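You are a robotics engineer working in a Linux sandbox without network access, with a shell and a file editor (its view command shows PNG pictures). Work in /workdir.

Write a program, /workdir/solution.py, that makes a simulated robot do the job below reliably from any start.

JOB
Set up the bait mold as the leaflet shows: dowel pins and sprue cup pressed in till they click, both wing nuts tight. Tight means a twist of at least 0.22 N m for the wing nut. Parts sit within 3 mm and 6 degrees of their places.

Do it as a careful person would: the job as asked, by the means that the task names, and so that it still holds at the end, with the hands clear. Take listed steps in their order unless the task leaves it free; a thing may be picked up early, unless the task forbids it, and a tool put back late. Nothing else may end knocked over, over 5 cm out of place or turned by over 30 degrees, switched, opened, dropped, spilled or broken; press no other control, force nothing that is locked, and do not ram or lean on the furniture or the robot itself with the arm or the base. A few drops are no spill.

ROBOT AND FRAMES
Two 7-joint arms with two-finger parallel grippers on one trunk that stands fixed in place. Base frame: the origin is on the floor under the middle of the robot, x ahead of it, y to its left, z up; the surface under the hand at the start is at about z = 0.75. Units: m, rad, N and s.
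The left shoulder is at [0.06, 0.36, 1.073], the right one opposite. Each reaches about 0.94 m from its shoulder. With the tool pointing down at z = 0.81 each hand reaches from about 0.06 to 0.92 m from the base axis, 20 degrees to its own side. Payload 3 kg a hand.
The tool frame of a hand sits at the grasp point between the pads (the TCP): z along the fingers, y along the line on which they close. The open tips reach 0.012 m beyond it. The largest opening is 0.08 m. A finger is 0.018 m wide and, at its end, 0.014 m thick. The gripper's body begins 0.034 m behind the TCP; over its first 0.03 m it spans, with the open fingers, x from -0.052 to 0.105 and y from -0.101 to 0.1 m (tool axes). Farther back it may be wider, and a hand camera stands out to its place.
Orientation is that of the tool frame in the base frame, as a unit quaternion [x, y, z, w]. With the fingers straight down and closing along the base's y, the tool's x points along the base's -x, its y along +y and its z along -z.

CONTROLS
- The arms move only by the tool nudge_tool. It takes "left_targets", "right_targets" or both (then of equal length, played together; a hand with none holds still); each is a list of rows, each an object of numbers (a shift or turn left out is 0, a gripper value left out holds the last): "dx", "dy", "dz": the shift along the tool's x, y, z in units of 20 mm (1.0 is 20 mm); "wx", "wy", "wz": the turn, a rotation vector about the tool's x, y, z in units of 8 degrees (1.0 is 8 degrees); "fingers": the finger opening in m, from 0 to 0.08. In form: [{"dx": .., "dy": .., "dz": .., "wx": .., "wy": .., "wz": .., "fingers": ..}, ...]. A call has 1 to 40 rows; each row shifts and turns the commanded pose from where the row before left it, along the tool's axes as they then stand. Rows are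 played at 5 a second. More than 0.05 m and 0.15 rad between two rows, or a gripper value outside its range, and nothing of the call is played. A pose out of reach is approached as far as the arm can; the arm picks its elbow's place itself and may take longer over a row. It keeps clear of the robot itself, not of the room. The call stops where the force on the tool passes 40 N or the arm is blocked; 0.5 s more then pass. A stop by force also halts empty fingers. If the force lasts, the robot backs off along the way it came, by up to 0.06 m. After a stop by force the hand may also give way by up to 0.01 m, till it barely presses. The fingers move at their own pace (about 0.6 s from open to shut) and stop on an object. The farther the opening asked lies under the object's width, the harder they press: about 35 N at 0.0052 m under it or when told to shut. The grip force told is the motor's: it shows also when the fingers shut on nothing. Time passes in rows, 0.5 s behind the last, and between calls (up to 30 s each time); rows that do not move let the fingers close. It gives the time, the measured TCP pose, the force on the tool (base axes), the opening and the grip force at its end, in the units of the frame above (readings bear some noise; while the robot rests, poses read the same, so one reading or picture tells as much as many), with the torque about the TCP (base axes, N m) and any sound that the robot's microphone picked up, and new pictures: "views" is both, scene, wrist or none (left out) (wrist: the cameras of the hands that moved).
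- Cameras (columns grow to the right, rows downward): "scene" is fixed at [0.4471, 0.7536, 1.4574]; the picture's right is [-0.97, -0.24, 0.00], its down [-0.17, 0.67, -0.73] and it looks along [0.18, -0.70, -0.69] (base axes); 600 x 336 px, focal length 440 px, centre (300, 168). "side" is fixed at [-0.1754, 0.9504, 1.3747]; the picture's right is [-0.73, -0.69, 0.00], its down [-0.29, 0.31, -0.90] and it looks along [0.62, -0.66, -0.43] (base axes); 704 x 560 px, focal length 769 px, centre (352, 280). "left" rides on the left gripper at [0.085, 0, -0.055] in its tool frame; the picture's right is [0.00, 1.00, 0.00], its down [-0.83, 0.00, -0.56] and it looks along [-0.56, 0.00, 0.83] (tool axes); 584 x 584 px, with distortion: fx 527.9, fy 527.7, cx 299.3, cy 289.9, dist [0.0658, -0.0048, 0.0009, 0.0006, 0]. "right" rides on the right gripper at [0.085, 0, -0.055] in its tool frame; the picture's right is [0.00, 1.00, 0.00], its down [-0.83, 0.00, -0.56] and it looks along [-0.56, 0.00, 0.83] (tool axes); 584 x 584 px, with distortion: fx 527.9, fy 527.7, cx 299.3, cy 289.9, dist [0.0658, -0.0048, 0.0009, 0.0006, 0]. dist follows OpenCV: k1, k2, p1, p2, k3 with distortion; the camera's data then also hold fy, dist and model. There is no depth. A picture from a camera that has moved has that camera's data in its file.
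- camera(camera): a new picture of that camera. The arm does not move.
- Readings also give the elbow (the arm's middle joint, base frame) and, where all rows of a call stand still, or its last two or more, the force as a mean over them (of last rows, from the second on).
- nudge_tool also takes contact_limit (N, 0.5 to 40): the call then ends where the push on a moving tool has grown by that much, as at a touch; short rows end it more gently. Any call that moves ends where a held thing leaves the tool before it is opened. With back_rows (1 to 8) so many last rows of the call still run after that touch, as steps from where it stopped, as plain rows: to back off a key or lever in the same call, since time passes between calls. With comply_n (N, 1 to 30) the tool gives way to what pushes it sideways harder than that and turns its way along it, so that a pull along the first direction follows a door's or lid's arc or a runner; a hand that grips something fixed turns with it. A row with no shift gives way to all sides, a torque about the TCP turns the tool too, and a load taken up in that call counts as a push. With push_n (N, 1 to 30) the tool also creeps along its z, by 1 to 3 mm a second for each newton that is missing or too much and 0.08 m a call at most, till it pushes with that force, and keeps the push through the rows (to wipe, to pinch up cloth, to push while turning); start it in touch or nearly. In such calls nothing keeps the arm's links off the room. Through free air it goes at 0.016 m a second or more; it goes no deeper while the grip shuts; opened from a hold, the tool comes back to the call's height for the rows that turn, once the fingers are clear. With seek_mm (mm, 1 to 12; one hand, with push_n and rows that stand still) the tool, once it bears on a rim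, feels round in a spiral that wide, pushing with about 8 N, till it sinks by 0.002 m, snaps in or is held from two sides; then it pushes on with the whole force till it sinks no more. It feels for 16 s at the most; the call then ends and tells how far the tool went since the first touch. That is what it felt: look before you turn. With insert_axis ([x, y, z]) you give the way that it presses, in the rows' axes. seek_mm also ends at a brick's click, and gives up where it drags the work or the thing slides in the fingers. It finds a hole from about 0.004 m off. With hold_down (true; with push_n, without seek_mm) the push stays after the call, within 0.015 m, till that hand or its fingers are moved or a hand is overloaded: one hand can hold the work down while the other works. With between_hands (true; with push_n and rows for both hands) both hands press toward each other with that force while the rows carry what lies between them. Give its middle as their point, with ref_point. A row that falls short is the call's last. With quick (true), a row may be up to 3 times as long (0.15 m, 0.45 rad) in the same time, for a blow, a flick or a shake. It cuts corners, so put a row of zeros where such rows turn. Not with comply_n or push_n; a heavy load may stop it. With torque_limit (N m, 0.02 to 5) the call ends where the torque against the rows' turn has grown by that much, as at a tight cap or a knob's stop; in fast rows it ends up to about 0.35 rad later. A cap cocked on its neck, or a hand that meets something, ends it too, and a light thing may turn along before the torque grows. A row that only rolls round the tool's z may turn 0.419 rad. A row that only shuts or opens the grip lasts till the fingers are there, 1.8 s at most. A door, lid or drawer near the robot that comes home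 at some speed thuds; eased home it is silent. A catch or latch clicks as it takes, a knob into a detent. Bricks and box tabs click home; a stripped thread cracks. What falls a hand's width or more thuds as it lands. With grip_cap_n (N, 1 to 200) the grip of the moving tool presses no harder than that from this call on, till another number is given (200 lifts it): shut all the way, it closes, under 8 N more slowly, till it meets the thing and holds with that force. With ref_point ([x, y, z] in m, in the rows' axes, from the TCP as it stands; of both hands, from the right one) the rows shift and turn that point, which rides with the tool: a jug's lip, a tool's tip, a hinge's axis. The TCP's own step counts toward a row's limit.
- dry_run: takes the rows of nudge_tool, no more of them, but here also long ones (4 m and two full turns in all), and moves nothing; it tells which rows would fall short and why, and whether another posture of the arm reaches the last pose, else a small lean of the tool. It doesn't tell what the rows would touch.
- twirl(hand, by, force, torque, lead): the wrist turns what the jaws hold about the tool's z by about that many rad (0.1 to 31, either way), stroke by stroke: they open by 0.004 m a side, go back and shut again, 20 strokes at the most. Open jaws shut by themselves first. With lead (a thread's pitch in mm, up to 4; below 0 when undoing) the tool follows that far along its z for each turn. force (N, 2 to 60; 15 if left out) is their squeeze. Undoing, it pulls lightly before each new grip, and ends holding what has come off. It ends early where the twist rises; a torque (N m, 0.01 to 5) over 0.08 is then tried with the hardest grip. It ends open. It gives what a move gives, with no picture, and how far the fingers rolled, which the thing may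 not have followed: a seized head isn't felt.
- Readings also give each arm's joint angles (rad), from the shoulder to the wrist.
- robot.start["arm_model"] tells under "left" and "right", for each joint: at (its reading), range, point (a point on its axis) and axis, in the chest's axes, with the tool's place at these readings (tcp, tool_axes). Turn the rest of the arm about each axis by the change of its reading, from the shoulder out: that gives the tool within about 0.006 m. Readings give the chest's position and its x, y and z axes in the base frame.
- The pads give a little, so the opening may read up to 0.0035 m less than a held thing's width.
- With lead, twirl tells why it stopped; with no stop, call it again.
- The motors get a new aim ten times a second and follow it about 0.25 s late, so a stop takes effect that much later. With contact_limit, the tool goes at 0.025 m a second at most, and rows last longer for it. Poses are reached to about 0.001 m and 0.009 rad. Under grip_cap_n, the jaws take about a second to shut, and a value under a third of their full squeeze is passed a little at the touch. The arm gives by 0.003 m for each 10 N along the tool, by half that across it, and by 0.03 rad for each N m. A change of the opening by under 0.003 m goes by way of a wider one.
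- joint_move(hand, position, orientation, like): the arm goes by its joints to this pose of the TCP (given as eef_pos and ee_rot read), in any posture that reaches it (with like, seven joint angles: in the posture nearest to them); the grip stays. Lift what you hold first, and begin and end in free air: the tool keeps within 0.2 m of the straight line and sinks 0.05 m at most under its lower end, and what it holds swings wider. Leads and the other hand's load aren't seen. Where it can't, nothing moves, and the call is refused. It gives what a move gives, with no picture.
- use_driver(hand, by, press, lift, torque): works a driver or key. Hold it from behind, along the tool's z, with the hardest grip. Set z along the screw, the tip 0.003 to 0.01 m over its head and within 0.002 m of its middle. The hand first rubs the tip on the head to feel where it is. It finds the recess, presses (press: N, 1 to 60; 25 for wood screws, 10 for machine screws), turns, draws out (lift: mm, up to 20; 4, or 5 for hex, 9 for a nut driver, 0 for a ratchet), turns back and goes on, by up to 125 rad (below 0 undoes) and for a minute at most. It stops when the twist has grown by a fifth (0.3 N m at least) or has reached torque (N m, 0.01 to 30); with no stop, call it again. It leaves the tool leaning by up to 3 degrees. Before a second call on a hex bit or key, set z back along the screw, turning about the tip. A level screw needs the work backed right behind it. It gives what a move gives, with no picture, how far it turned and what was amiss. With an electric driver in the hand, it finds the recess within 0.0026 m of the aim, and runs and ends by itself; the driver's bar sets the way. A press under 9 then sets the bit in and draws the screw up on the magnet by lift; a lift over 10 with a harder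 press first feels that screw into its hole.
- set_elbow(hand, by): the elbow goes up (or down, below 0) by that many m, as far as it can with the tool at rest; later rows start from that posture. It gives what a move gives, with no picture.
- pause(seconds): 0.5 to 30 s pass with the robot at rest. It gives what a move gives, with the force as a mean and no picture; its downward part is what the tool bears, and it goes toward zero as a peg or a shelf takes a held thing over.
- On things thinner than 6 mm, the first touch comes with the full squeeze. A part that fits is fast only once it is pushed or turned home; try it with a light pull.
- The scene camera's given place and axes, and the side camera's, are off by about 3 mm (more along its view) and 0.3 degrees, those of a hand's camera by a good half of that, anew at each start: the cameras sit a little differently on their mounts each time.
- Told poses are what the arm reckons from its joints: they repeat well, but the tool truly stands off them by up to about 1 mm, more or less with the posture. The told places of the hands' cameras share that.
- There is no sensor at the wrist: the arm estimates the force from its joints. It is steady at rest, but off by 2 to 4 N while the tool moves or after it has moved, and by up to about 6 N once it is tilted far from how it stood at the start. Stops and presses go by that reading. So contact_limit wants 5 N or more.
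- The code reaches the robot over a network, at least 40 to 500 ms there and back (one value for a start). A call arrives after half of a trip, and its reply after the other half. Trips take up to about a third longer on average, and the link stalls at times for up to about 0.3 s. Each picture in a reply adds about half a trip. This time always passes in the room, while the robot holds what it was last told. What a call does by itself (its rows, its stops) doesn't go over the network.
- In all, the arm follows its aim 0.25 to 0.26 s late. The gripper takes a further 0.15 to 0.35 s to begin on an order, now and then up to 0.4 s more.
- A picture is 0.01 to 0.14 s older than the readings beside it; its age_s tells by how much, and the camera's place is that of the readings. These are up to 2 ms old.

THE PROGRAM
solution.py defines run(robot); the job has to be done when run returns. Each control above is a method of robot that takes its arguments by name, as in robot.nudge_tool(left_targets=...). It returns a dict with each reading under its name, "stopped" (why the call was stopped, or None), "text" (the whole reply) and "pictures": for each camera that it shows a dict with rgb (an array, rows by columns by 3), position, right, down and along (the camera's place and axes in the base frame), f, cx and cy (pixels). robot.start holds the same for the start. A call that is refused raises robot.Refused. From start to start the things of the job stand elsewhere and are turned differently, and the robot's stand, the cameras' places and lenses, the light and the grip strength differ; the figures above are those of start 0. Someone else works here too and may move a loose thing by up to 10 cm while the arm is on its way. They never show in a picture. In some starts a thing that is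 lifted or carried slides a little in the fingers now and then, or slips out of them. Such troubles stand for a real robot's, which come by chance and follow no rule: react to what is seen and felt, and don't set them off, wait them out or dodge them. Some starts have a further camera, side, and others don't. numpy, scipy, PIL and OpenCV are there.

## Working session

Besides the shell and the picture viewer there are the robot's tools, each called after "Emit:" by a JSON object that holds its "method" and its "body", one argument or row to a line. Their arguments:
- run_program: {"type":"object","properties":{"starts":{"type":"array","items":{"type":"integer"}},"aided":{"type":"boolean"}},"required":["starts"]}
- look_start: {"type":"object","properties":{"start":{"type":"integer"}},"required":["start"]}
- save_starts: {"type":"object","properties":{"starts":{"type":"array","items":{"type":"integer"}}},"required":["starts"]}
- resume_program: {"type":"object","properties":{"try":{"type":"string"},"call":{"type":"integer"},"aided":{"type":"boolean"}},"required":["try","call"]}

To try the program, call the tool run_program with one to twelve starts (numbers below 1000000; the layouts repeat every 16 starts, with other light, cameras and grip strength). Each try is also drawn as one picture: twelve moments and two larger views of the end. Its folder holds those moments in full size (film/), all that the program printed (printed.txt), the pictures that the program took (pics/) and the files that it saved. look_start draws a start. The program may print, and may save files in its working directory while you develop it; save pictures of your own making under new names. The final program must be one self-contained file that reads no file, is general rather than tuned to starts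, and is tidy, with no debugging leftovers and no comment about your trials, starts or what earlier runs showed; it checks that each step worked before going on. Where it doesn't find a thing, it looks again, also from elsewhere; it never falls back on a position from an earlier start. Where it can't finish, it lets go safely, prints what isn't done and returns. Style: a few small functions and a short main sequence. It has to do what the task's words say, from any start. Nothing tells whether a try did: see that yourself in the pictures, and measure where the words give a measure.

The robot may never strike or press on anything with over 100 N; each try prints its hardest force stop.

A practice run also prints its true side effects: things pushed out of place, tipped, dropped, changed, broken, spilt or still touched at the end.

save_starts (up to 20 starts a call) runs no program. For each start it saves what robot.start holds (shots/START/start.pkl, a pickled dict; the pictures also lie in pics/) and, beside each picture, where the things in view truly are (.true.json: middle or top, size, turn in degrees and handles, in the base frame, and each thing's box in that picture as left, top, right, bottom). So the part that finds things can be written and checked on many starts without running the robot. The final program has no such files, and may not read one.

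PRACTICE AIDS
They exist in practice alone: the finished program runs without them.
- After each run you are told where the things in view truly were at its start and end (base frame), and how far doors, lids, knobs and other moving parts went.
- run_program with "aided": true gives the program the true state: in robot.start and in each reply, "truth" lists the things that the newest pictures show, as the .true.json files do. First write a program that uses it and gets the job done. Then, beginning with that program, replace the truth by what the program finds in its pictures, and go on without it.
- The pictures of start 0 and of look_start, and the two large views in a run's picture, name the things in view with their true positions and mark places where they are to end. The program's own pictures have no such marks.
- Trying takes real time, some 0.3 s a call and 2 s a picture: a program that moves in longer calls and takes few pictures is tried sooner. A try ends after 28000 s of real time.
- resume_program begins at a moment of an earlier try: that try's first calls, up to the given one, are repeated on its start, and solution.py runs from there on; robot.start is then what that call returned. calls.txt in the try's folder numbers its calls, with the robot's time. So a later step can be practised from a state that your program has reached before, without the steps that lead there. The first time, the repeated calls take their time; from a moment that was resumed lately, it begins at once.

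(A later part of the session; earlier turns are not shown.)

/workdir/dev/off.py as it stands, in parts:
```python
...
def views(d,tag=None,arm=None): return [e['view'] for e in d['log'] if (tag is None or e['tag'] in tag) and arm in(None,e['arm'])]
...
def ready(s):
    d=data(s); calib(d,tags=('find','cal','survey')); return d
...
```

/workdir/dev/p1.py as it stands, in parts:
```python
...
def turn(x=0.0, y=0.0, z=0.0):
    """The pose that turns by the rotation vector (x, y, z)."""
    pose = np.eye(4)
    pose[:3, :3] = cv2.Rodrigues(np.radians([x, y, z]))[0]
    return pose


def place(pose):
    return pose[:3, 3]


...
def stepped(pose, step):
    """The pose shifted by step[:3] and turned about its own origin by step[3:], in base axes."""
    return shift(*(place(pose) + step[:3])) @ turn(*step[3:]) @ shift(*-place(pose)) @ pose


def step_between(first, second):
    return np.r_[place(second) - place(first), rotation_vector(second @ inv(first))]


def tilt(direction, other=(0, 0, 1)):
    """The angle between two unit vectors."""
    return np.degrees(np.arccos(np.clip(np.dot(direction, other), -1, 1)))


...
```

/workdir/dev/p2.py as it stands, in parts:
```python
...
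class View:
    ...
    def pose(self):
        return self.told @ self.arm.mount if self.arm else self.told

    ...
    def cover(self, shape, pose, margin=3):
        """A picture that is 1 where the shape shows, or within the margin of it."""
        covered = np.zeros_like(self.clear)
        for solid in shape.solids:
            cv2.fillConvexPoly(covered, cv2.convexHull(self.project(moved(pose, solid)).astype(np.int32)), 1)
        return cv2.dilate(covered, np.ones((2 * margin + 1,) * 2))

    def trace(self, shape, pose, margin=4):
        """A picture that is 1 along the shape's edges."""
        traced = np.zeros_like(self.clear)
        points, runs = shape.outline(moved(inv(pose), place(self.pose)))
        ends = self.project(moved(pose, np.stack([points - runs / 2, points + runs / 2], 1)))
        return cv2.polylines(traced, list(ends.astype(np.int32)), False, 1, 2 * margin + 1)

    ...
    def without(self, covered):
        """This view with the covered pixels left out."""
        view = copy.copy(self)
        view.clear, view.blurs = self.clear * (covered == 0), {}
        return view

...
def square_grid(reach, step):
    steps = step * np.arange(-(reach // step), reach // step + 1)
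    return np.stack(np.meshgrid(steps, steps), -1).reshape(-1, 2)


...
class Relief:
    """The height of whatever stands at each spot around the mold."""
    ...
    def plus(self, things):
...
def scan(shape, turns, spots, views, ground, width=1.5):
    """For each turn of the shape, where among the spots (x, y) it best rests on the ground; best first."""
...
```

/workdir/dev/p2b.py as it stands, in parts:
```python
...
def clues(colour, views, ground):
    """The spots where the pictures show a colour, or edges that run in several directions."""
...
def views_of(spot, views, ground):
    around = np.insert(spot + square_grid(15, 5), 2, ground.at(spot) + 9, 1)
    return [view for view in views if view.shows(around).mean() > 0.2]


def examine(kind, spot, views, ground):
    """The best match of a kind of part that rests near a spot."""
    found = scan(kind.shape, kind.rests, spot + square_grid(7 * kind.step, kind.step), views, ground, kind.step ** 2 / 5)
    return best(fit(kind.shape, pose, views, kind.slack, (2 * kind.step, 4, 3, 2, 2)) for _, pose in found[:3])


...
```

```bash
cd /workdir; cat dev/p1.py dev/p1b.py
```

```text
"""Sets up the bait mold: dowel pins, core rods, top, wing nuts, sprue cup.

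Things are found by matching the edges of their shapes to the hand cameras' pictures.
Lengths are in mm and angles in degrees; a pose is a 4 x 4 matrix in the base frame.
"""
import collections
import copy
import itertools

import cv2
import numpy as np
from numpy.linalg import inv, norm
from scipy.spatial import ConvexHull
from scipy.spatial.transform import Rotation


class Trouble(Exception):
    """A step did not work."""


# ---------------------------------------------------------------- geometry

def shift(x=0.0, y=0.0, z=0.0):
    pose = np.eye(4)
    pose[:3, 3] = x, y, z
    return pose


def turn(x=0.0, y=0.0, z=0.0):
    """The pose that turns by the rotation vector (x, y, z)."""
    pose = np.eye(4)
    pose[:3, :3] = cv2.Rodrigues(np.radians([x, y, z]))[0]
    return pose


def place(pose):
    return pose[:3, 3]


def rotation_vector(pose):
    return Rotation.from_matrix(pose[:3, :3]).as_rotvec(degrees=True)


def moved(pose, points):
    return np.asarray(points, float) @ pose[:3, :3].T + place(pose)


def stepped(pose, step):
    """The pose shifted by step[:3] and turned about its own origin by step[3:], in base axes."""
    return shift(*(place(pose) + step[:3])) @ turn(*step[3:]) @ shift(*-place(pose)) @ pose


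def step_between(first, second):
    return np.r_[place(second) - place(first), rotation_vector(second @ inv(first))]


def tilt(direction, other=(0, 0, 1)):
    """The angle between two unit vectors."""
    return np.degrees(np.arccos(np.clip(np.dot(direction, other), -1, 1)))


def box(xs, ys, zs):
    return np.array(list(itertools.product(xs, ys, zs)), float)


def circle(x, y, z, radius, sides=24):
    angles = np.linspace(0, 2 * np.pi, sides + 1)
    return np.c_[x + radius * np.cos(angles), y + radius * np.sin(angles), z + 0 * angles]


def lathe(*profile, x=0, y=0):
    """The corners of a body turned about z from (radius, height) pairs."""
    return np.vstack([circle(x, y, z, radius)[1:] for radius, z in profile])


def crossing(planes, origins, directions):
    """Where rays enter and leave a convex solid, in lengths of their directions."""
    outside = origins @ planes[:, :3].T + planes[:, 3]
    rate = directions @ planes[:, :3].T
    along = -outside / np.where(abs(rate) < 1e-9, 1e-9, rate)
    entering = rate <= -1e-9
    return np.where(entering, along, -np.inf).max(-1), np.where(entering, np.inf, along).min(-1)


class Shape:
    """A body of convex solids. Marks are lines on its faces, as (corners, face normal)."""

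    def __init__(self, solids, marks=(), spacing=1.5):
        self.solids = solids
        self.corners = np.vstack(solids)
        hulls = [ConvexHull(solid) for solid in solids]
        self.planes = [np.unique(hull.equations.round(5), axis=0) for hull in hulls]
        edges = [(a, b, up, up, True) for line, up in marks for a, b in zip(line, line[1:])]
        for hull in hulls:
            normals = hull.equations[:, :3]
            for (face, corner), other in np.ndenumerate(hull.neighbors):
                bend = normals[face] @ normals[other]
                if face < other and bend < 0.9999:
                    ends = hull.points[np.delete(hull.simplices[face], corner)]
                    edges.append((*ends, normals[face], normals[other], bend < 0.8))
        samples = []
        for a, b, first, second, sharp in edges:
            run = np.subtract(b, a)
            count = int(norm(run) / spacing) + 1
            samples += [[*(a + run * (i + 0.5) / count), *run / count, *first, *second, sharp]
                        for i in range(count)]
        self.points, self.runs, self.first, self.second, sharp = np.hsplit(np.array(samples), [3, 6, 9, 12])
        self.sharp = sharp[:, 0] > 0

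    def outline(self, eye):
        """The pieces of edge that show from a point: their middles and their runs."""
        sight = self.points - eye
        first, second = (sight * self.first).sum(1) < 0, (sight * self.second).sum(1) < 0
        shown = np.flatnonzero((first != second) | (self.sharp & first))
        for planes in self.planes if len(self.planes) > 1 else ():
            enter, leave = crossing(planes + [0, 0, 0, 0.05], eye, sight[shown])
            shown = shown[enter >= np.minimum(leave, 1)]
        return self.points[shown], self.runs[shown]


# ---------------------------------------------------------------- the things

UP, DOWN = (0, 0, 1), (0, 0, -1)


def hole(x, y, z, radius, facing=UP):
    return circle(x, y, z, radius), facing


def wing(side):
    profile = [(7.7, 3.5), (12.3, 4.6), (18.6, 12), (19.4, 14.5), (18.5, 19), (16.5, 21), (11.5, 20), (6.5, 10.8)]
    return np.array([(side * x, y, z) for x, z in profile for y in (-2, 2)])


def rod(collar, shaft):
    """A core rod along x, with the middle of its handle at the origin."""
    sections = [((7.2, -11), (7.2, 11.3)), ((collar, 20.5), (collar, 24)),
                ((shaft, 11), (shaft, 69 - shaft), (0.7 * shaft, 69 - 0.3 * shaft), (0.2 * shaft, 69))]
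    return Shape([moved(turn(y=90), lathe(*section)) for section in sections], spacing=2)


def groove(xs, ys):
    return box(xs, ys, (0,))[[0, 1, 3, 2, 0]], UP


DOWELS, STUDS, SPRUE = ((23, -80), (23, 80)), ((-8, -80), (-8, 80)), (24, 0)
MOLD = Shape([box((-34.8, 34.8), (-94.8, 94.8), (-19, 0))] + [lathe((3.9, 0), (3.9, 26), x=x, y=y) for x, y in STUDS],
             [hole(x, y, 0, 4.9) for x, y in DOWELS] + [groove((26.9, 31.2), (-54, 54))]
             + [(box((-19, 16), (y + side * half,), (0,)), UP)
                for y, half in ((-51, 7.2), (-17, 5.7), (17, 5.7), (51, 7.2)) for side in (-1, 1)], spacing=3)
TOP = Shape([box((-34.8, 34.8), (-94.8, 94.8), (0, 14)), box((-14.5, -1.8), (-24.8, 24.8), (14, 35.3))],
            [hole(x, y, 14, 4.9) for x, y in DOWELS] + [hole(x, y, 14, 4.4) for x, y in STUDS] + [hole(*SPRUE, 14, 5.9)],
            spacing=3)
PIN = Shape([lathe((3.85, -12.5), (4.85, -11.5), (4.85, 11.5), (3.85, 12.5))])
CUP = Shape([lathe((5.8, 0), (5.8, 10)), lathe((9.8, 10), (11.5, 28))], [hole(0, 0, 28, 3.9)])
NUT = Shape([lathe((8.4, 0), (6.6, 11)), wing(1), wing(-1)], [hole(0, 0, 11, 4), hole(0, 0, 0, 4, DOWN)])
THICK_ROD, THIN_ROD = rod(8.2, 5.3), rod(7, 4)
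LEAFLET = Shape([np.vstack([box((0, 193), (-210, 210), (0,)), box((193,), (-210, 210), (265,))])], spacing=10)

# What is fixed to the work board, in the mold's frame.
TABLE_LEVEL = -36.3
BOARD = Shape([box((-100, 190), (-310, 310), (TABLE_LEVEL, -26.3))], spacing=10)
PLATE = Shape([box((-40.5, 47.5), (-112, 112), (-26, -18.5))], spacing=10)
HOLDERS = Shape([box((x - long, x + long), (y - wide, y + wide), (-26, top)) for x, y, long, wide, top in
                 [(-50, -235, 10, 10, -18), (-50, -180, 10, 10, -18), (105, -190, 10, 10, -17),
                  (20, -255, 2.5, 2.5, -20.5), (20, -185, 2.5, 2.5, -20.5), (140, -68, 40, 3, -18), (140, 68, 40, 3, -18)]
                 + [(x, 212, 4, 90, -14.3) for x in (-13, 30)]
                 + [(x, y, 4, 16, -11.3) for x in (-13, 30) for y in (168, 212, 256)]], spacing=10)


def hand(gap):
    """The gripper and wrist in the tool frame: the two fingers, then the rest."""
    finger = np.vstack([box((-9, 9), (0, 14), (12,)), box((-11, 11), (0, 27), (-34,))]) + [0, gap / 2, 0]
    return Shape([finger, finger * [1, -1, 1], box((-31, 31), (-102, 102), (-110, -34)),
                  box((-53, 0), (-28, 28), (-87, -48)), box((0, 113), (-28, 28), (-89, -52)),
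                  lathe((56, -100), (56, -290))], spacing=50)
```

```bash
cd /workdir; cat dev/p2.py dev/p2b.py
```

```text
# ---------------------------------------------------------------- seeing

class View:
    """A picture without distortion. An arm's picture follows that arm's calibration."""

    def __init__(self, picture, arm=None):
        self.arm = arm
        self.focal = np.array([picture["f"], picture.get("fy", picture["f"])])
        self.centre = np.array([picture["cx"], picture["cy"]])
        self.told = shift(*1000 * np.array(picture["position"]))
        axes = np.transpose([picture["right"], picture["down"], picture["along"]])
        self.told[:3, :3] = Rotation.from_matrix(axes).as_matrix()
        matrix = np.vstack([np.c_[np.diag(self.focal), self.centre], [0, 0, 1]])
        dist = np.array(picture.get("dist", np.zeros(5)), float)
        rgb = picture["rgb"].astype(np.float32)
        self.rgb = cv2.GaussianBlur(cv2.undistort(rgb, matrix, dist), (0, 0), 0.7)
        whole = (cv2.undistort(np.ones(rgb.shape[:2], np.float32), matrix, dist) > 0.99).astype(np.uint8)
        self.clear = cv2.erode(whole, np.ones((7, 7)), borderValue=0)
        self.edges = self.edge_field()
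        self.blurs = {}

    def edge_field(self):
        """Per pixel, how surely an edge runs there (0 to 1), as a vector at twice its normal's angle."""
        fine, coarse = (cv2.GaussianBlur(self.rgb, (0, 0), width) for width in (0.8, 3))
        gx, gy, cx, cy = (cv2.Sobel(image, -1, i, 1 - i) / 8 for image in (fine, coarse) for i in (1, 0))
        xx, yy, xy = (gx * gx).sum(2), (gy * gy).sum(2), (gx * gy).sum(2)
        grain = GRAIN * np.percentile(xx + yy, 25) + (TEXTURE * (fine.sum(2) + 30)) ** 2
        crisp = np.clip(3 - 3.2 * (gx * cx + gy * cy).sum(2) / (xx + yy + 1e-6), 0, 1)  # shadows are soft
        return np.dstack([xx - yy, 2 * xy]) * (crisp / (xx + yy + grain))[..., None]

    @property
    def pose(self):
        return self.told @ self.arm.mount if self.arm else self.told

    def project(self, points, shifts=None):
        """The points' pixels; with shifts, one set of them for each."""
        pose = self.pose
        seen = (points - place(pose)) @ pose[:3, :3]
        if shifts is not None:
            seen = seen + (shifts @ pose[:3, :3])[:, None]
        return seen[..., :2] / np.maximum(seen[..., 2:], 5) * self.focal + self.centre

    def sample(self, image, pixels):
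        flat = pixels.reshape(len(pixels), -1, 2).astype(np.float32)
        return cv2.remap(image, flat, None, cv2.INTER_LINEAR).reshape(pixels.shape[:-1] + image.shape[2:])

    def shows(self, points):
        return self.sample(self.clear, self.project(points)) > 0

    def cover(self, shape, pose, margin=3):
        """A picture that is 1 where the shape shows, or within the margin of it."""
        covered = np.zeros_like(self.clear)
        for solid in shape.solids:
            cv2.fillConvexPoly(covered, cv2.convexHull(self.project(moved(pose, solid)).astype(np.int32)), 1)
        return cv2.dilate(covered, np.ones((2 * margin + 1,) * 2))

    def trace(self, shape, pose, margin=4):
        """A picture that is 1 along the shape's edges."""
        traced = np.zeros_like(self.clear)
        points, runs = shape.outline(moved(inv(pose), place(self.pose)))
        ends = self.project(moved(pose, np.stack([points - runs / 2, points + runs / 2], 1)))
        return cv2.polylines(traced, list(ends.astype(np.int32)), False, 1, 2 * margin + 1)

    def outline(self, shape, pose, most=400):
        """The shape's edge in this picture: its points, their pixels, normals and lengths in pixels."""
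        points, runs = shape.outline(moved(inv(pose), place(self.pose)))
        every = len(points) // most + 1
        points, runs = moved(pose, points[::every]), runs[::every] @ pose[:3, :3].T
        pixels = self.project(points)
        runs = self.project(points + runs / 2) - self.project(points - runs / 2)
        lengths = norm(runs, axis=1) + 1e-9
        return points, pixels, runs[:, ::-1] * [1, -1] / lengths[:, None], lengths * every

    def without(self, covered):
        """This view with the covered pixels left out."""
        view = copy.copy(self)
        view.clear, view.blurs = self.clear * (covered == 0), {}
        return view

    def blurred(self, width):
        if width not in self.blurs:
            field = cv2.GaussianBlur(self.edges * self.clear[..., None], (0, 0), width) * max(1, width / 2)
            self.blurs[width] = np.dstack([field, self.clear])
        return self.blurs[width]

    def agreement(self, pixels, normals, lengths, width=1.5):
        """For each set of pixels, how much edge with these normals lies at or near them."""
        weights = np.c_[doubled(normals), np.full(len(normals), -0.15)] * lengths[:, None]
        return self.sample(self.blurred(width), pixels).reshape(len(pixels), -1) @ weights.ravel().astype(np.float32)

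    def nearest_edges(self, pixels, normals, reach):
        """How far along each normal the picture has an edge, and how surely."""
        steps = np.arange(-reach - 1, reach + 1.1, 0.5)
        line = pixels[:, None] + steps[:, None] * normals[:, None]
        sideways = normals[:, None, ::-1] * [1, -1]
        colours = sum(self.sample(self.rgb, line + side * sideways) for side in (-1.5, 0, 1.5)) / 3
        slopes = norm(colours[:, 2:] - colours[:, :-2], axis=2)
        peaks = (slopes[:, 1:-1] > slopes[:, :-2]) & (slopes[:, 1:-1] >= slopes[:, 2:])
        sure = np.maximum((self.sample(self.edges, line[:, 2:-2]) * doubled(normals)[:, None]).sum(2), 0)
        merit = peaks * sure * slopes[:, 1:-1] ** 0.3 * np.exp(-(steps[2:-2] / reach) ** 2)
        rows, best = np.arange(len(pixels)), merit.argmax(1)
        before, peak, after = (slopes[rows, best + i] for i in range(3))
        between = 0.25 * (after - before) / np.maximum(2 * peak - before - after, 1e-6)
        return steps[best + 2] + np.clip(between, -0.25, 0.25), (peaks * sure)[rows, best]

    def misfit(self, shape, pose, reach):
        """For each piece of the shape's edge: how far it lies off the picture's, how surely, its length,
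        its normal, whether it is in sight, and how a step of the pose would move it."""
        points, pixels, normals, lengths = self.outline(shape, pose)
        slide = np.zeros(2)
        if reach > 5:
            slides = square_grid(reach, 2)
            slide = slides[self.agreement(pixels + slides[:, None], normals, lengths).argmax()]
        off, sure = self.nearest_edges(pixels + slide, normals, min(reach, 5))
        clear = self.sample(self.clear, pixels + slide)
        camera = self.pose
        depth = (points - place(camera)) @ camera[:3, 2]
        push = np.c_[normals * self.focal, -((pixels - self.centre) * normals).sum(1)] @ camera[:3, :3].T
        push /= np.maximum(depth, 5)[:, None]
        rate = np.c_[push, np.radians(np.cross(points - place(pose), push))]
        return off + normals @ slide, sure * clear, lengths, normals, clear, rate


GRAIN, TEXTURE = 10, 0.008


def square_grid(reach, step):
    steps = step * np.arange(-(reach // step), reach // step + 1)
    return np.stack(np.meshgrid(steps, steps), -1).reshape(-1, 2)


def doubled(normals):
    return np.c_[normals[:, 0] ** 2 - normals[:, 1] ** 2, 2 * normals[:, 0] * normals[:, 1]]


def step_map(pose, origin):
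    """The matrix that turns a step in a pose's own axes into one about an origin, in base axes."""
    axes = pose[:3, :3]
    lever = np.radians(np.cross(axes.T, origin - place(pose)).T)
    return np.block([[axes, lever], [np.zeros((3, 3)), axes]])


# merit: the length of edge, in pixels, that the pictures bear out beyond chance and in all directions
# share: the part of the edge in sight that they bear out
Match = collections.namedtuple("Match", "pose merit share")


def fit(shape, start, views, slack, reaches=(6, 4, 2.5, 2), axes=np.eye(4), sway=0.4, calibrate=None):
    """The pose at which the shape's edges best lie on the pictures' edges.

    slack tells how far the start may be off along and about the given axes, and sway how far each
    camera may be off its told place. With calibrate (an arm), that arm's camera mount is fitted too.
    """
    count = len(views)
    sways = np.outer(np.broadcast_to(sway, count), [1, 1, 1, 0.2, 0.2, 0.2])
    stiffness = np.r_[slack, 1.7, 1.7, 1.7, 0.2, 0.2, 0.2, sways.ravel()] ** -2.0
    frame, state = np.kron(np.eye(2), axes[:3, :3]), np.zeros(12 + 6 * count)
    pose = start
    for reach in reaches:
        found = [view.misfit(shape, stepped(pose, own), reach) for view, own in zip(views, state[12:].reshape(-1, 6))]
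        off, sure, lengths, normals, clear, rate = (np.concatenate(column) for column in zip(*found))
        owner = np.repeat(np.arange(count), [len(each[0]) for each in found])
        rates = np.zeros((len(off), len(state)))
        for i, view in enumerate(views):
            mount = -step_map(view.pose, place(pose)) * bool(calibrate)
            rates[owner == i] = rate[owner == i] @ np.c_[frame, mount, np.kron(np.eye(count)[i], np.eye(6))]
        step, spread = np.zeros(len(state)), 0.25 * min(reach, 5)
        for width in np.geomspace(reach, spread, 5):
            weights = sure * np.minimum(lengths, 12) / 8 / (1 + ((off - rates @ step) / width) ** 2)
            pull = rates.T * weights / spread ** 2
            step = np.linalg.solve(pull @ rates + np.diag(stiffness), pull @ off - stiffness * state)
        state += step
        pose = stepped(start, frame @ state[:6])
        if calibrate:
            calibrate.mount = stepped(np.eye(4), state[6:12])
    borne = sure * np.exp(-((off - rates @ step) / 1.2) ** 2)
    evidence = lengths * (borne - np.where(clear, 0.2, 0.07))
    weak, strong = np.transpose([np.linalg.eigvalsh((normals.T * evidence * (owner == i)) @ normals) for i in range(count)])
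    merit = 2 * np.where(weak > 0, np.sqrt(abs(weak * strong)), weak).sum()
    return Match(pose, merit, borne @ lengths / max(clear @ lengths, 1))


class Relief:
    """The height of whatever stands at each spot around the mold."""
    CELL, CELLS = 2, (480, 620)

    def __init__(self, mold):
        self.origin = place(mold)[:2] - [380, 620]
        self.heights = np.full(self.CELLS, place(mold)[2] + TABLE_LEVEL, np.float32)

    def cells(self, points):
        return np.clip(np.rint((points[..., :2] - self.origin) / self.CELL).astype(int), 0, np.subtract(self.CELLS, 1))

    def at(self, points):
        cells = self.cells(points)
        return self.heights[cells[..., 0], cells[..., 1]]

    def plus(self, things):
        relief = copy.copy(self)
        relief.heights = self.heights.copy()
        for shape, pose in things:
            back = inv(pose)
            for solid, planes in zip(shape.solids, shape.planes):
                cells = self.cells(moved(pose, solid))
                window = tuple(slice(low, high + 1) for low, high in zip(cells.min(0), cells.max(0)))
                spots = np.moveaxis(np.mgrid[window], 0, -1) * self.CELL + self.origin
                enter, leave = crossing(planes, moved(back, np.insert(spots, 2, 2000, -1)), -back[:3, 2])
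                relief.heights[window] = np.maximum(relief.heights[window], np.where(enter < leave, 2000 - enter, 0))
        return relief

    def widened(self, margin):
        relief = copy.copy(self)
        disc = cv2.getStructuringElement(cv2.MORPH_ELLIPSE, (2 * round(margin / self.CELL) + 1,) * 2)
        relief.heights = cv2.dilate(self.heights, disc)
        return relief


def scan(shape, turns, spots, views, ground, width=1.5):
    """For each turn of the shape, where among the spots (x, y) it best rests on the ground; best first."""
    found = []
    for turned in turns:
        low = moved(turned, shape.points[::len(shape.points) // 150 + 1])
        low = low[low[:, 2] < low[:, 2].min() + 11]
        places = np.c_[spots, (ground.at(spots[:, None] + low[:, :2]) - low[:, 2]).max(1)]
        middle = places.mean(0)
        scores = np.zeros(len(spots))
        for view in views:
            points, _, normals, lengths = view.outline(shape, shift(*middle) @ turned, most=60)
            scores += view.agreement(view.project(points, places - middle), normals, lengths, width)
        found.append((scores.max(), shift(*places[scores.argmax()]) @ turned))
    return sorted(found, key=lambda each: -each[0])


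# ---------------------------------------------------------------- finding loose parts

def headings(step, span, *rests):
    return [turn(z=heading) @ rest for rest in rests or [np.eye(4)] for heading in range(0, span, step)]


class Kind:
    """A sort of part: the ways that it can lie, how finely to search for it, and its handle's colour."""

    def __init__(self, name, shape, rests, step=2.5, slack=(4, 4, 0.3, 0.7, 0.7, 10), colour=None):
        self.name, self.shape, self.rests, self.step, self.slack, self.colour = name, shape, rests, step, slack, colour


LYING_NUT = [turn(x=98) @ turn(z=11), turn(x=98) @ turn(z=-11), turn(x=116)]
DOWEL_PIN = Kind("dowel pin", PIN, [np.eye(4)] + headings(15, 180, turn(x=90)))
WING_NUT = Kind("wing nut", NUT, headings(15, 180) + headings(20, 360, *LYING_NUT))
SPRUE_CUP = Kind("sprue cup", CUP, [np.eye(4), turn(x=180)] + headings(20, 360, turn(x=85)))
RED_ROD = Kind("thick core rod", THICK_ROD, headings(5, 360), slack=(4, 4, 0.7, 1, 1, 5), colour=0)
BLUE_ROD = Kind("thin core rod", THIN_ROD, headings(5, 360), slack=(4, 4, 0.7, 1, 1, 5), colour=2)
MOLD_TOP = Kind("mold top", TOP, headings(6, 360), step=6, slack=(6, 6, 3, 4, 4, 5))


def tint(rgb, channel):
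    """How much one colour channel stands out from the other two."""
    rest = np.delete(rgb, channel, -1).max(-1)
    return (rgb[..., channel] - rest) / (rgb[..., channel] + rest + 30)


def clues(colour, views, ground):
    """The spots where the pictures show a colour, or edges that run in several directions."""
    spots = np.moveaxis(np.indices(ground.CELLS), 0, -1) * ground.CELL + ground.origin
    points = np.dstack([spots, ground.heights + 9])
    total, seen = np.zeros((2, *ground.CELLS))
    for view in views:
        if colour is None:
            strength = norm(view.edges, axis=2, keepdims=True)
            signs = np.dstack([strength, view.edges]) * strength ** 2
        else:
            signs = np.dstack([tint(view.rgb, colour) > 0.28, 0 * view.edges]).astype(np.float32)
        signs = view.sample(cv2.GaussianBlur(signs * view.clear[..., None], (0, 0), 1.5), view.project(points))
        signs = cv2.GaussianBlur(signs, (0, 0), 3)
        total += signs[..., 0] - norm(signs[..., 1:], axis=2)
        seen += cv2.GaussianBlur(view.shows(points) * 1.0, (0, 0), 3)
    mean = total / (seen + 0.5)
    peaks = (mean == cv2.dilate(mean, np.ones((9, 9)))) & (mean > 0.012)
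    return spots[peaks][np.argsort(-mean[peaks])[:30]]


def best(matches):
    return max(matches, key=lambda match: match.merit)


def views_of(spot, views, ground):
    around = np.insert(spot + square_grid(15, 5), 2, ground.at(spot) + 9, 1)
    return [view for view in views if view.shows(around).mean() > 0.2]


def examine(kind, spot, views, ground):
    """The best match of a kind of part that rests near a spot."""
    found = scan(kind.shape, kind.rests, spot + square_grid(7 * kind.step, kind.step), views, ground, kind.step ** 2 / 5)
    return best(fit(kind.shape, pose, views, kind.slack, (2 * kind.step, 4, 3, 2, 2)) for _, pose in found[:3])


def second_thoughts(kind, match, views, ground):
    """The match, or a better one in which the part points the other way or leans on something."""
    if kind is MOLD_TOP:
        return best([match, fit(kind.shape, match.pose @ turn(z=180), views, kind.slack)])
    spot = place(match.pose)
    if np.ptp(ground.at(moved(match.pose, kind.shape.points)[:, None, :2] + square_grid(4, 4))) < 2:
        return match
    turned = shift(*-spot) @ match.pose
    leans = [turn(*lean) @ turn(z=heading) @ turned for lean in square_grid(24, 12) for heading in (-12, 0, 12)]
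    found = scan(kind.shape, leans, spot[:2] + square_grid(7.5, 1.5), views, ground)
    leaning = best(fit(kind.shape, pose, views, (4, 4, 1, 3, 3, 10), (5, 4, 3, 2, 2)) for _, pose in found[:5])
    return leaning if leaning.merit > 1.15 * match.merit + 15 else match


def search(wanted, views, ground):
    """Finds as many as it can of the wanted kinds of part (a Counter); gives (kind, pose) pairs."""
    found = []
    for kinds in ((RED_ROD,), (BLUE_ROD,), (MOLD_TOP,), (WING_NUT, SPRUE_CUP, DOWEL_PIN)):
        if not any(wanted[kind] for kind in kinds):
            continue
        spots = [(spot, views_of(spot, views, ground)) for spot in clues(kinds[0].colour, views, ground)]
        guesses = [(kind, examine(kind, spot, near, ground)) for spot, near in spots if near for kind in kinds]
        for kind, guess in sorted(guesses, key=lambda each: -each[1].merit):
            near = views_of(place(guess.pose)[:2], views, ground)
            if guess.merit < 10 or not near or sum(kind is other for other, _ in found) >= wanted[kind]:
                continue
            if fit(kind.shape, guess.pose, near, kind.slack, (2,)).merit > 0.6 * guess.merit:
                match = second_thoughts(kind, guess, near, ground)
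                found.append((kind, match))
                views = [view.without(view.cover(kind.shape, match.pose, int(kind.step) + 1)) for view in views]
    return found
```

```bash
cd /workdir; cat dev/p3.py dev/x1.py dev/off.py dev/both.sh dev/t3.py
```

```text
# ---------------------------------------------------------------- arms

FINGERS_DOWN = turn(y=180)
LENS = shift(85, 0, -55) @ turn(y=-34.2) @ turn(z=90)  # a hand's camera in its tool frame
ROW_UNITS = dict(dx=20, dy=20, dz=20, wx=8, wy=8, wz=8)


def rows_along(poses):
    """The rows of nudge_tool that lead from each pose to the next."""
    rows = []
    for first, second in zip(poses, poses[1:]):
        change = inv(first) @ second
        values = [*place(change), *rotation_vector(change)]
        rows.append({key: float(value / unit) for (key, unit), value in zip(ROW_UNITS.items(), values)})
    return rows


class Arm:
    """One arm: its readings, its reach and its moves."""

    def __init__(self, robot, name):
        self.robot, self.name, self.reply = robot, name, robot.start
        self.side = 1 if name == "left" else -1
        chest_axes = np.transpose(robot.start["chest axes"])
        shoulder = robot.start["chest position"] + chest_axes @ robot.start["arm_model"][name]["point"][1]
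        self.shoulder = 1000 * shoulder
        self.aim = self.pose
        self.mount = np.eye(4)  # how the camera truly sits, against its told place
        self.load = None  # the held shape and its pose in the tool frame

    def reading(self, key):
        return np.array(self.reply[f"{self.name}_{key}"])

    @property
    def pose(self):
        pose = shift(*1000 * self.reading("eef_pos"))
        pose[:3, :3] = Rotation.from_quat(self.reading("ee_rot")).as_matrix()
        return pose

    @property
    def gap(self):
        return 1000 * float(self.reading("finger_gap"))

    def bearing(self, point):
        return np.degrees(np.arctan2(point[1] - self.shoulder[1], point[0] - self.shoulder[0]))

    def angles(self, pose):
        """The tool's lean (x, y of a rotation vector) and its heading, within the last joint's range."""
        axis = np.array([pose[1, 2], -pose[0, 2]])
        lean = axis / max(norm(axis), 1e-9) * tilt(-pose[:3, 2])
        upright = turn(*-lean) @ pose @ FINGERS_DOWN
        heading, bearing = np.degrees(np.arctan2(upright[1, 0], upright[0, 0])), self.bearing(place(pose))
        return np.r_[lean, bearing + self.side * ((self.side * (heading - bearing) + 225) % 360 - 225)]

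    def roll(self, pose):
        """How far the last joint stands from the middle of its range."""
        return self.side * (self.angles(pose)[2] - self.bearing(place(pose))) + 45

    def stretch(self, pose):
        """The distance from the shoulder to the wrist."""
        along = pose[:3, 2]
        flange = place(pose) - 207 * along - self.shoulder
        across = flange - (flange @ along) * along
        return norm(flange - 88 * across / norm(across))

    def reaches(self, pose):
        return self.stretch(pose) < 695 and abs(self.roll(pose)) < 150

    def path(self, stops, step=40):
        """Poses a row apart through the given ones."""
        poses = [stops[0]]
        for first, second in zip(stops, stops[1:]):
            a, b = (np.r_[place(pose), self.angles(pose)] for pose in (first, second))
            swing = np.hypot(norm((b - a)[3:5]), abs(b - a)[5] + 0.3 * norm((b - a)[3:5]))
            count = int(max(norm((b - a)[:3]) / step, swing / 8)) + 1
            poses += [shift(*at[:3]) @ turn(*at[3:5]) @ turn(z=at[5]) @ FINGERS_DOWN
                      for at in np.linspace(a, b, count + 1)[1:]]
        return poses

    def play(self, rows, **options):
        """Plays rows; tells whether they ran to their end."""
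        for begin in range(0, len(rows), 40):
            self.reply = self.robot.nudge_tool(**{f"{self.name}_targets": rows[begin:begin + 40]}, **options)
            if self.reply["stopped"]:
                break
        if self.reply["stopped"] or "push_n" in options:
            self.aim = self.pose
        return not self.reply["stopped"]

    def go(self, *stops, fingers=None, step=40, rest=0, **options):
        rows = rows_along(self.path([self.aim, *stops], step)) + [{}] * rest
        if fingers is not None:
            rows[0]["fingers"] = fingers / 1000
        self.aim = stops[-1]
        return self.play(rows, **options)

    def settle(self, pose):
        """Goes to a pose close by and takes out what the arm falls short of it."""
        self.go(pose)
        for _ in range(6):
            error = step_between(self.pose, pose)
            if norm(error[:2]) < 0.35 and abs(error[2]) < 0.8 and norm(error[3:]) < 0.3:
                break
            self.go(stepped(self.aim, 0.6 * error))

    def viewpoint(self, target, distance, heading=0, pitch=0):
        """A pose from which the camera faces the target, leaning outward as far as the reach asks."""
        for lean in range(0, 45, 5):
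            bearing = self.bearing(target)
            lens = turn(z=bearing) @ turn(y=-lean) @ turn(z=heading - bearing) @ turn(y=180 - pitch) @ LENS
            pose = shift(*(target - place(lens))) @ lens @ shift(z=-distance) @ inv(LENS)
            if self.reaches(pose):
                return pose
        return None


import pickle
def run(robot):
    arms = {n: Arm(robot, n) for n in ("left", "right")}
    T = {}
    def note(r):
        for t in r.get('truth', []): T[(t['name'], tuple(t.get('centre', ())))] = t
    note(robot.start); note(robot.camera(camera='scene'))
    mold = np.array([t for t in T.values() if t['name'] == 'bait mold'][0]['centre']) * 1000 - [3.5, 0, 0]
    log = []
    def park(a): a.go(shift(300, 500 * a.side, 1100) @ FINGERS_DOWN)
    def shot(a, pose, tag):
        if pose is None: print('no pose', tag); return
        a.go(pose, rest=2, views='wrist'); r = a.reply
        if r['stopped'] or norm(place(a.pose) - place(pose)) > 3: print(tag, r['stopped'], np.round(step_between(a.pose, pose), 1)); a.aim = a.pose
        note(r)
        log.append(dict(tag=tag, arm=a.name, pose=a.pose, gap=a.gap, picture=r['pictures'][a.name], truth=r['truth']))
    park(arms['left'])
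    for a in (arms['right'], arms['left']):
        s = a.side
        shot(a, a.viewpoint(mold, 330, 0, -10), 'find')
        for h, d, p in ((0, 210, 0), (90, 170, 0), (180, 210, 0), (120, 190, -25)):
            shot(a, a.viewpoint(mold + [0, 35 * s, 0], d, -s * h, p), 'cal')
        a.go(shift(*place(a.aim)[:2], 1000) @ FINGERS_DOWN)
        for x, y in {-1: ((-70, -10), (-190, -120), (-70, -230), (-190, -340)), 1: ((-190, 80), (-70, 180), (-190, 280))}[s]:
            shot(a, a.viewpoint(np.array([mold[0] + x + 131, mold[1] + y, 750]), 402, 0, -15), 'survey')
        for t in list(T.values()):
            if t['name'] in ('dowel pin', 'wing nut', 'sprue cup'):
                c = np.array(t['centre']) * 1000
                if (c[1] > 60) == (s > 0):
                    for h, d, p in ((0, 230, 0), (-60 * s, 200, -10)):
                        shot(a, a.viewpoint(c, d, h, p), 'near')
        park(a)
    print('clock', a.reply['clock'])
    pickle.dump(dict(start=robot.start, log=log), open('data.pkl', 'wb'))
import pickle,glob,sys,time,types
for p in ('p1','p1b','p2','p2b','p3'): exec(open(f'/workdir/dev/{p}.py').read())
np.set_printoptions(suppress=True,linewidth=200,precision=2)
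def data(s):
    f=sorted(glob.glob(f'/workdir/runs/01[123]_start{s}/data.pkl'))[-1]; d=pickle.load(open(f,'rb'))
    d['arms']={n:types.SimpleNamespace(mount=np.eye(4),name=n) for n in('left','right')}
    T={}
    for e in d['log']:
        v=e['view']=View(e['picture'],d['arms'][e['arm']]); v.clear&=1-v.cover(Shape(hand(e['gap']).solids[:2],spacing=50),e['pose'],6)
        for t in e['truth']: T[(t['name'],tuple(t.get('centre',())))]=t
    d['truth']=list(T.values())
    d['mold']=shift(*(np.array([t for t in T.values() if t['name']=='bait mold'][0]['centre'])*1000-[3.5,0,0]))
    return d
def views(d,tag=None,arm=None): return [e['view'] for e in d['log'] if (tag is None or e['tag'] in tag) and arm in(None,e['arm'])]
def calib(d,verbose=False,tags=('find','cal')):
    out={}
    for n,a in d['arms'].items():
        a.mount=np.eye(4)
        m=fit(MOLD,d['mold'],views(d,'find',n),[10,10,5,1,1,3],(16,6,4)).pose
        r=fit(MOLD,m,views(d,tags,n),[10,10,5,.3,.3,3],(24,12,6,4,2.5,2,2),sway=.25,calibrate=a); m=out[n]=r.pose
        if verbose: print(n,'mold',step_between(d['mold'],m),'mount',step_between(np.eye(4),a.mount),r.share)
    d['fit']=out; return out
def crop(v,centre,half,size=300,things=(),g=.6,field=False):
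    c=v.project(np.array(centre,float)); r=half*v.focal[0]/((np.array(centre)-place(v.pose))@v.pose[:3,2]); k=size/2/r
    M=np.array([[k,0,size/2-k*c[0]],[0,k,size/2-k*c[1]]])
    src=255*(v.rgb/255)**g if not field else np.dstack([255*norm(v.edges,axis=2)]*3)
    im=cv2.warpAffine((src*(.5+.5*v.clear[...,None])).astype(np.float32),M,(size,size),flags=cv2.INTER_CUBIC).clip(0,255).astype(np.uint8)
    for sh,pose in things:
        for u in v.outline(sh,pose,2000)[1]@M[:,:2].T+M[:,2]: cv2.circle(im,tuple(np.round(u*8).astype(int)),6,(255,0,255),-1,shift=3)
    return im
def sheet(ims,cols,name='v/a.png'):
    ims=list(ims); ims+=[ims[0]*0]*(-len(ims)%cols)
    cv2.imwrite('/workdir/'+name,np.vstack([np.hstack(ims[i:i+cols]) for i in range(0,len(ims),cols)])[:,:,::-1])
def ready(s):
    d=data(s); calib(d,tags=('find','cal','survey')); return d
def ortho(d,z,xs,ys,res,V=None):
    m=d['fit']['right']; Y,X=np.meshgrid(np.arange(*ys,res),np.arange(*xs,res)); P=moved(m,np.dstack([X,Y,0*X+z]))
    V=V or views(d,('find','survey')); best=np.full(X.shape,1e9); im=np.zeros(X.shape+(3,),np.uint8)
    for v in V:
        dist=norm(P-place(v.pose),axis=2)+1e9*~v.shows(P); k=dist<best; best[k]=dist[k]; im[k]=v.sample(v.rgb,v.project(P))[k]
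    return im
import os; os.path.exists('/workdir/v/a.png') and os.remove('/workdir/v/a.png')
export OMP_NUM_THREADS=1 OPENBLAS_NUM_THREADS=1; python3 $1 0 1 2 3 4 5 6 7 > /tmp/a 2>&1 & python3 $1 8 9 10 11 12 13 14 15 > /tmp/b 2>&1; wait; cat /tmp/a /tmp/b
exec(open('dev/off.py').read())
cv2.setNumThreads(1)
for s in map(int,sys.argv[1:]):
    d=ready(s); m=stepped(d['fit']['right'],step_between(d['fit']['right'],d['fit']['left'])/2); V=views(d,('find','survey'))
    ground=Relief(m); best=[]; t=time.time()
    for x in (240,320):
        for y in range(-240,241,80): best+=scan(LEAFLET,[turn(z=a) for a in range(-30,31,3)],place(m)[:2]+[x,y]+square_grid(40,8),V,ground,5)[:1]
    leaf=fit(LEAFLET,max(best,key=lambda b:b[0])[1],V,[20,20,1,.2,.2,5],(12,8,5,3),sway=1).pose
    known=[(MOLD,m),(PLATE,m),(HOLDERS,m),(LEAFLET,leaf)]; ground=ground.plus(known[:3]+[(BOARD,m)])
    W=[v.without(sum(v.cover(*k,2) for k in known)+v.trace(BOARD,m,3)) for v in V]
    F=search(collections.Counter({RED_ROD:2,BLUE_ROD:2,MOLD_TOP:1,WING_NUT:3,SPRUE_CUP:2,DOWEL_PIN:3}),W,ground); out=[]
    for k,r in F:
        c=moved(r.pose,(k.shape.corners.min(0)+k.shape.corners.max(0))/2)
        tr=min([t for t in d['truth'] if 'centre' in t and 'board' not in t['name']],key=lambda t:norm(np.array(t['centre'])*1000-c)); e=c-np.array(tr['centre'])*1000
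        dt=abs(tilt(r.pose[:3,2])-tr['tilt']) if 'rod' not in k.name else 0; yaw=np.degrees(np.arctan2(r.pose[1,0],r.pose[0,0]))
        dy=(yaw-tr['yaw']-90+180)%360-180 if k is MOLD_TOP else (yaw-tr['yaw']+90)%180-90 if k is WING_NUT else 0
        ok=tr['name']==k.name and norm(e)<4 and dt<8 and abs(dy)<6
        out.append('%s %.0f/%.2f'%(k.name[-3:],r.merit,r.share)+('' if ok else ' [BAD %s at %s dt%.0f dy%.0f]'%(np.round(e),np.round(c-place(m)),dt,dy)))
    print(s,'%.0fs'%(time.time()-t),len(F),'; '.join(out),flush=True)
```

```bash
cd /workdir; sed -i 's/best=\[\]/cands=[]/; s/best+=scan/cands+=scan/; s/max(best,key/max(cands,key/' dev/t3.py; time bash dev/both.sh dev/t3.py
```

```text
0 28s 12 rod 131/0.45; rod 72/0.37; rod 185/0.39; rod 61/0.40; top 3066/0.78; nut 276/0.58; pin 247/0.54; pin 203/0.62; cup 197/0.69; nut 178/0.56; cup 43/0.51 [BAD [ -91. -318.   -2.] at [-204. -523.  -26.] dt86 dy0]; pin 21/0.37 [BAD [ -90. -286.   -8.] at [-202. -491.  -31.] dt90 dy0]
1 28s 11 rod 95/0.40; rod 87/0.39; rod 64/0.31; rod 54/0.36; top 2552/0.69; nut 775/0.62; nut 568/0.53; cup 511/0.83; pin 121/0.70; pin 120/0.55; cup 49/0.40 [BAD [-128. -308.  -12.] at [-203. -499.  -26.] dt86 dy0]
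2 29s 11 rod 164/0.53; rod 157/0.52; rod 160/0.37; rod 61/0.43; top 2633/0.70; cup 706/0.79; nut 583/0.56; nut 164/0.52; pin 124/0.70; pin 114/0.70; pin 23/0.38 [BAD [-242. -169.   -7.] at [-201. -489.  -31.] dt90 dy0]
3 27s 11 rod 143/0.49; rod 122/0.48; rod 94/0.45; rod 76/0.32; top 1022/0.64; cup 478/0.75; pin 305/0.72; nut 220/0.49; nut 198/0.41; pin 183/0.60; cup 52/0.42 [BAD [-124. -199.  -12.] at [-204. -499.  -26.] dt86 dy0]
4 31s 11 rod 63/0.34; rod 45/0.33; rod 22/0.32; top 2094/0.65; nut 359/0.64; pin 323/0.62; cup 251/0.65; nut 215/0.49; pin 153/0.66; pin 54/0.38 [BAD [-27.   2.   1.] at [-28. 148.  -8.] dt90 dy0]; cup 31/0.39 [BAD [ -75. -224.    2.] at [-204. -503.  -26.] dt12 dy0]
5 29s 12 rod 48/0.34; rod 44/0.33; rod 91/0.32; rod 27/0.34; top 2303/0.70; nut 534/0.47; pin 354/0.69; cup 278/0.70; pin 242/0.60; nut 117/0.37; cup 39/0.51 [BAD [-206. -185.    3.] at [-204. -521.  -26.] dt12 dy0]; pin 37/0.50 [BAD [-155.  -10.   -9.] at [-236. -115.  -24.] dt0 dy0]
6 30s 9 rod 166/0.52; rod 165/0.51; rod 104/0.46; top 2662/0.71; nut 412/0.59; nut 307/0.51; pin 210/0.71; cup 38/0.42 [BAD [ -62. -370.   -2.] at [-205. -522.  -26.] dt85 dy0]; pin 20/0.37 [BAD [ -60. -349.   -8.] at [-203. -501.  -31.] dt90 dy0]
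7 29s 12 rod 181/0.57; rod 175/0.55; rod 227/0.43; rod 100/0.49; top 2700/0.74; nut 271/0.49; nut 239/0.49; pin 131/0.41; pin 108/0.58; cup 32/0.44 [BAD [-204. -225.  -12.] at [-202. -522.  -26.] dt85 dy0]; pin 15/0.33 [BAD [-203. -205.  -18.] at [-201. -501.  -31.] dt90 dy0]; cup 11/0.64 [BAD [ 82.   4. -14.] at [ 259. -179.  -26.] dt85 dy0]
8 27s 11 rod 140/0.46; rod 115/0.42; rod 119/0.35; rod 72/0.41; top 1248/0.65; cup 504/0.69; nut 433/0.55; pin 215/0.68; nut 181/0.43; pin 58/0.61; pin 25/0.39 [BAD [-308. -238.  -25.] at [-204. -521.  -31.] dt90 dy0]
9 28s 11 rod 148/0.49; rod 138/0.47; rod 122/0.36; rod 46/0.36; top 2559/0.68; nut 602/0.53; cup 535/0.71; pin 213/0.63; nut 190/0.62; pin 166/0.68; cup 49/0.40 [BAD [-206. -173.   -3.] at [-204. -499.  -26.] dt86 dy0]
10 28s 11 rod 202/0.58; rod 183/0.55; rod 194/0.40; rod 93/0.50; top 3204/0.73; nut 461/0.55; cup 295/0.73; nut 217/0.55; pin 145/0.62; pin 131/0.74; cup 60/0.45 [BAD [ -56. -269.   -1.] at [-202. -499.  -26.] dt86 dy0]
11 28s 10 rod 159/0.50; rod 147/0.48; rod 79/0.43; rod 52/0.31 [BAD [-1. -5.  2.] at [ -1. 142.  -8.] dt0 dy0]; top 1485/0.67; nut 274/0.54; pin 266/0.65; nut 281/0.44; pin 96/0.57; cup 63/0.46 [BAD [-226. -168.   -1.] at [-203. -498.  -26.] dt86 dy0]
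12 30s 9 rod 194/0.58; rod 186/0.55; rod 147/0.54; top 2186/0.76; cup 413/0.64; pin 162/0.71; pin 106/0.37 [BAD [-1.  1. -1.] at [-115.  -43.  -24.] dt20 dy0]; pin 23/0.38 [BAD [ -81. -354.   -9.] at [-202. -505.  -31.] dt90 dy0]; nut 13/0.43
13 29s 12 rod 96/0.39; rod 91/0.38; rod 107/0.35; rod 39/0.36; top 3260/0.77; nut 513/0.56; cup 492/0.75; nut 362/0.58; pin 255/0.61; pin 129/0.63; cup 51/0.43 [BAD [-162. -207.  -13.] at [-204. -504.  -26.] dt86 dy0]; pin 12/0.32 [BAD [-104.  -70.    1.] at [-234. -100.  -24.] dt0 dy0]
14 27s 12 rod 160/0.52; rod 159/0.52; rod 180/0.39; rod 89/0.46; top 2647/0.70; nut 540/0.47; cup 466/0.83; pin 246/0.64; pin 196/0.62; nut 114/0.43; cup 32/0.48 [BAD [-273. -191.   -1.] at [-204. -525.  -26.] dt86 dy0]; pin 16/0.33 [BAD [-271. -174.   -7.] at [-202. -508.  -31.] dt90 dy0]
15 31s 11 rod 216/0.60; rod 203/0.59; rod 351/0.52; rod 146/0.57; top 2304/0.70; nut 439/0.55; nut 365/0.47; cup 320/0.78; pin 163/0.67; pin 94/0.77; pin 20/0.37 [BAD [-162. -216.  -19.] at [-201. -500.  -31.] dt90 dy0]
real	4m4.715s
user	8m1.662s
sys	0m1.863s
```

View /workdir/start0/pics/000_scene.png

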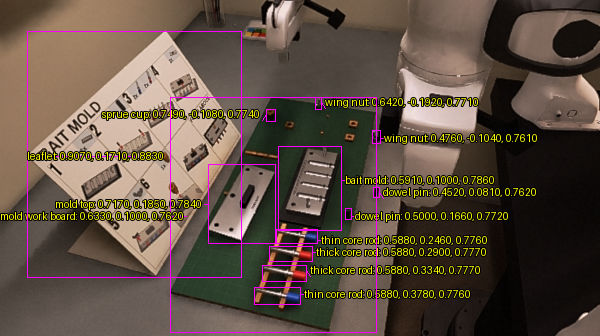

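```bash
cd /workdir; cat > dev/t5.py <<'EOF'
exec(open('dev/off.py').read())
cv2.setNumThreads(1)
for s in map(int,sys.argv[1:]):
    d=ready(s); m=stepped(d['fit']['right'],step_between(d['fit']['right'],d['fit']['left'])/2); V=views(d,('find','survey'))
    ground=Relief(m); cands=[]; t=time.time()
    for x in (240,320):
        for y in range(-240,241,80): cands+=scan(LEAFLET,[turn(z=a) for a in range(-30,31,3)],place(m)[:2]+[x,y]+square_grid(40,8),V,ground,5)[:1]
    leaf=fit(LEAFLET,max(cands,key=lambda b:b[0])[1],V,[20,20,1,.2,.2,5],(12,8,5,3),sway=1).pose
    known=[(MOLD,m),(PLATE,m),(HOLDERS,m),(LEAFLET,leaf)]; ground=ground.plus(known[:3]+[(BOARD,m)])
    W=[v.without(sum(v.cover(*k,2) for k in known)+v.trace(BOARD,m,3)) for v in V]
    C=clues(None,W,ground)
    for t in d['truth']:
        if t['name'] in ('dowel pin','wing nut','sprue cup','thin core rod'):
            c=np.array(t['centre'])*1000; k={'dowel pin':DOWEL_PIN,'wing nut':WING_NUT,'sprue cup':SPRUE_CUP,'thin core rod':BLUE_ROD}[t['name']]
            CC=C if k is not BLUE_ROD else clues(2,W,ground)
            if k is BLUE_ROD: c=c-[29,0,0]
            i=norm(CC-c[:2],axis=1).argmin(); near=views_of(CC[i],W,ground); g=examine(k,CC[i],near,ground)
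            g2=fit(k.shape,g.pose,near,k.slack,(2,))
            print(s,t['name'],np.round(c-place(m)),'clue',i,len(CC),np.round(CC[i]-c[:2]),len(near),'merit %.0f %.2f again %.0f'%(g.merit,g.share,g2.merit),np.round(place(g.pose)-c),'tilt %.0f'%tilt(g.pose[:3,2]))
EOF
export OMP_NUM_THREADS=1; python3 dev/t5.py 6 4 > /tmp/a & python3 dev/t5.py 7 12 > /tmp/b; wait; cat /tmp/a /tmp/b
```

```text
6 thin core rod [-29. 278.  -9.] clue 1 2 [5. 2.] 3 merit 104 0.46 again 108 [ 2.  0. -2.] tilt 0
6 thin core rod [-29. 146.  -9.] clue 0 2 [3. 2.] 6 merit 183 0.42 again 97 [ 0.  0. -1.] tilt 0
6 dowel pin [ 213. -162.  -23.] clue 15 30 [-11.  -2.] 6 merit 210 0.71 again 212 [-0.  1. -1.] tilt 1
6 dowel pin [-105.   69.  -23.] clue 23 30 [-1. -1.] 7 merit 36 0.43 again 13 [ 1.  1. -1.] tilt 0
6 wing nut [  51. -214.  -14.] clue 0 30 [-1.  0.] 5 merit 412 0.59 again 408 [ -1.   1. -12.] tilt 0
6 wing nut [-143. -152.  -24.] clue 1 30 [1. 0.] 4 merit 307 0.51 again 307 [ -1.   1. -12.] tilt 0
6 sprue cup [-133.   -2.  -21.] clue 9 30 [3. 0.] 5 merit 471 0.80 again 225 [ -0.   1. -15.] tilt 1
4 thin core rod [-30. 278.  -9.] clue 1 2 [4. 2.] 3 merit 22 0.32 again 23 [ 1. -0. -1.] tilt 1
4 thin core rod [-30. 146.  -9.] clue 0 2 [4. 2.] 6 merit 35 0.29 again 19 [ 1. -0. -0.] tilt 1
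4 dowel pin [  27. -323.  -23.] clue 20 30 [ 7. -3.] 3 merit 153 0.66 again 153 [ 0. -0. -0.] tilt 0
4 dowel pin [-117.   35.  -23.] clue 9 30 [3. 1.] 6 merit 323 0.62 again 272 [ 0.  0. -0.] tilt 0
4 wing nut [-130. -279.  -28.] clue 1 30 [6. 1.] 3 merit 359 0.64 again 366 [11.  1.  0.] tilt 98
4 wing nut [ 130. -169.  -14.] clue 0 30 [ 2. -1.] 4 merit 215 0.49 again 214 [  0.   0. -12.] tilt 0
4 sprue cup [  99. -265.  -11.] clue 4 30 [17. -1.] 3 merit 251 0.65 again 253 [  0.   0. -15.] tilt 0
7 thin core rod [-28. 279. -10.] clue 1 2 [2. 1.] 3 merit 100 0.49 again 107 [-2. -1.  2.] tilt 1
7 thin core rod [-28. 147. -10.] clue 0 2 [ 2. -1.] 6 merit 227 0.43 again 167 [-1. -1. -0.] tilt 0
7 dowel pin [-92.  48. -14.] clue 13 30 [0. 0.] 6 merit 131 0.41 again 117 [-1. -1. -0.] tilt 0
7 dowel pin [   2. -296.  -14.] clue 16 30 [ 2. -4.] 3 merit 108 0.58 again 108 [ 0. -0. -0.] tilt 0
7 wing nut [  84. -222.  -15.] clue 0 30 [ 0. -2.] 4 merit 271 0.49 again 271 [  0.  -1. -11.] tilt 1
7 wing nut [ 142. -235.  -15.] clue 1 30 [ 0. -1.] 4 merit 239 0.49 again 237 [ -0.  -1. -11.] tilt 0
7 sprue cup [ 177. -182.  -12.] clue 5 30 [21.  0.] 3 merit 7 0.29 again 5 [20.  5. -5.] tilt 85
12 thin core rod [-29. 278. -10.] clue 1 2 [ 1. -0.] 3 merit 147 0.54 again 153 [ 0. -2.  2.] tilt 0
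12 thin core rod [-29. 146. -10.] clue 0 2 [ 3. -0.] 6 merit 317 0.51 again 184 [-0. -1.  2.] tilt 0
12 dowel pin [ 148. -160.  -14.] clue 11 30 [ 8. -0.] 5 merit 162 0.71 again 163 [-0.  1.  1.] tilt 1
12 dowel pin [-124.   68.  -24.] clue 12 30 [ 0. -0.] 6 merit 249 0.61 again 130 [ 0. -1.  1.] tilt 0
12 wing nut [ 179. -217.  -15.] clue 4 30 [-5. -3.] 3 merit 13 0.43 again 15 [ -0.   1. -10.] tilt 0
12 wing nut [-113.  -45.  -23.] clue 1 30 [ 1. -1.] 5 merit 240 0.38 again -9 [ -0.  -1. -13.] tilt 0
12 sprue cup [-121. -151.  -22.] clue 18 30 [ 3. -3.] 6 merit 413 0.64 again 410 [ -0.   1. -14.] tilt 0
```

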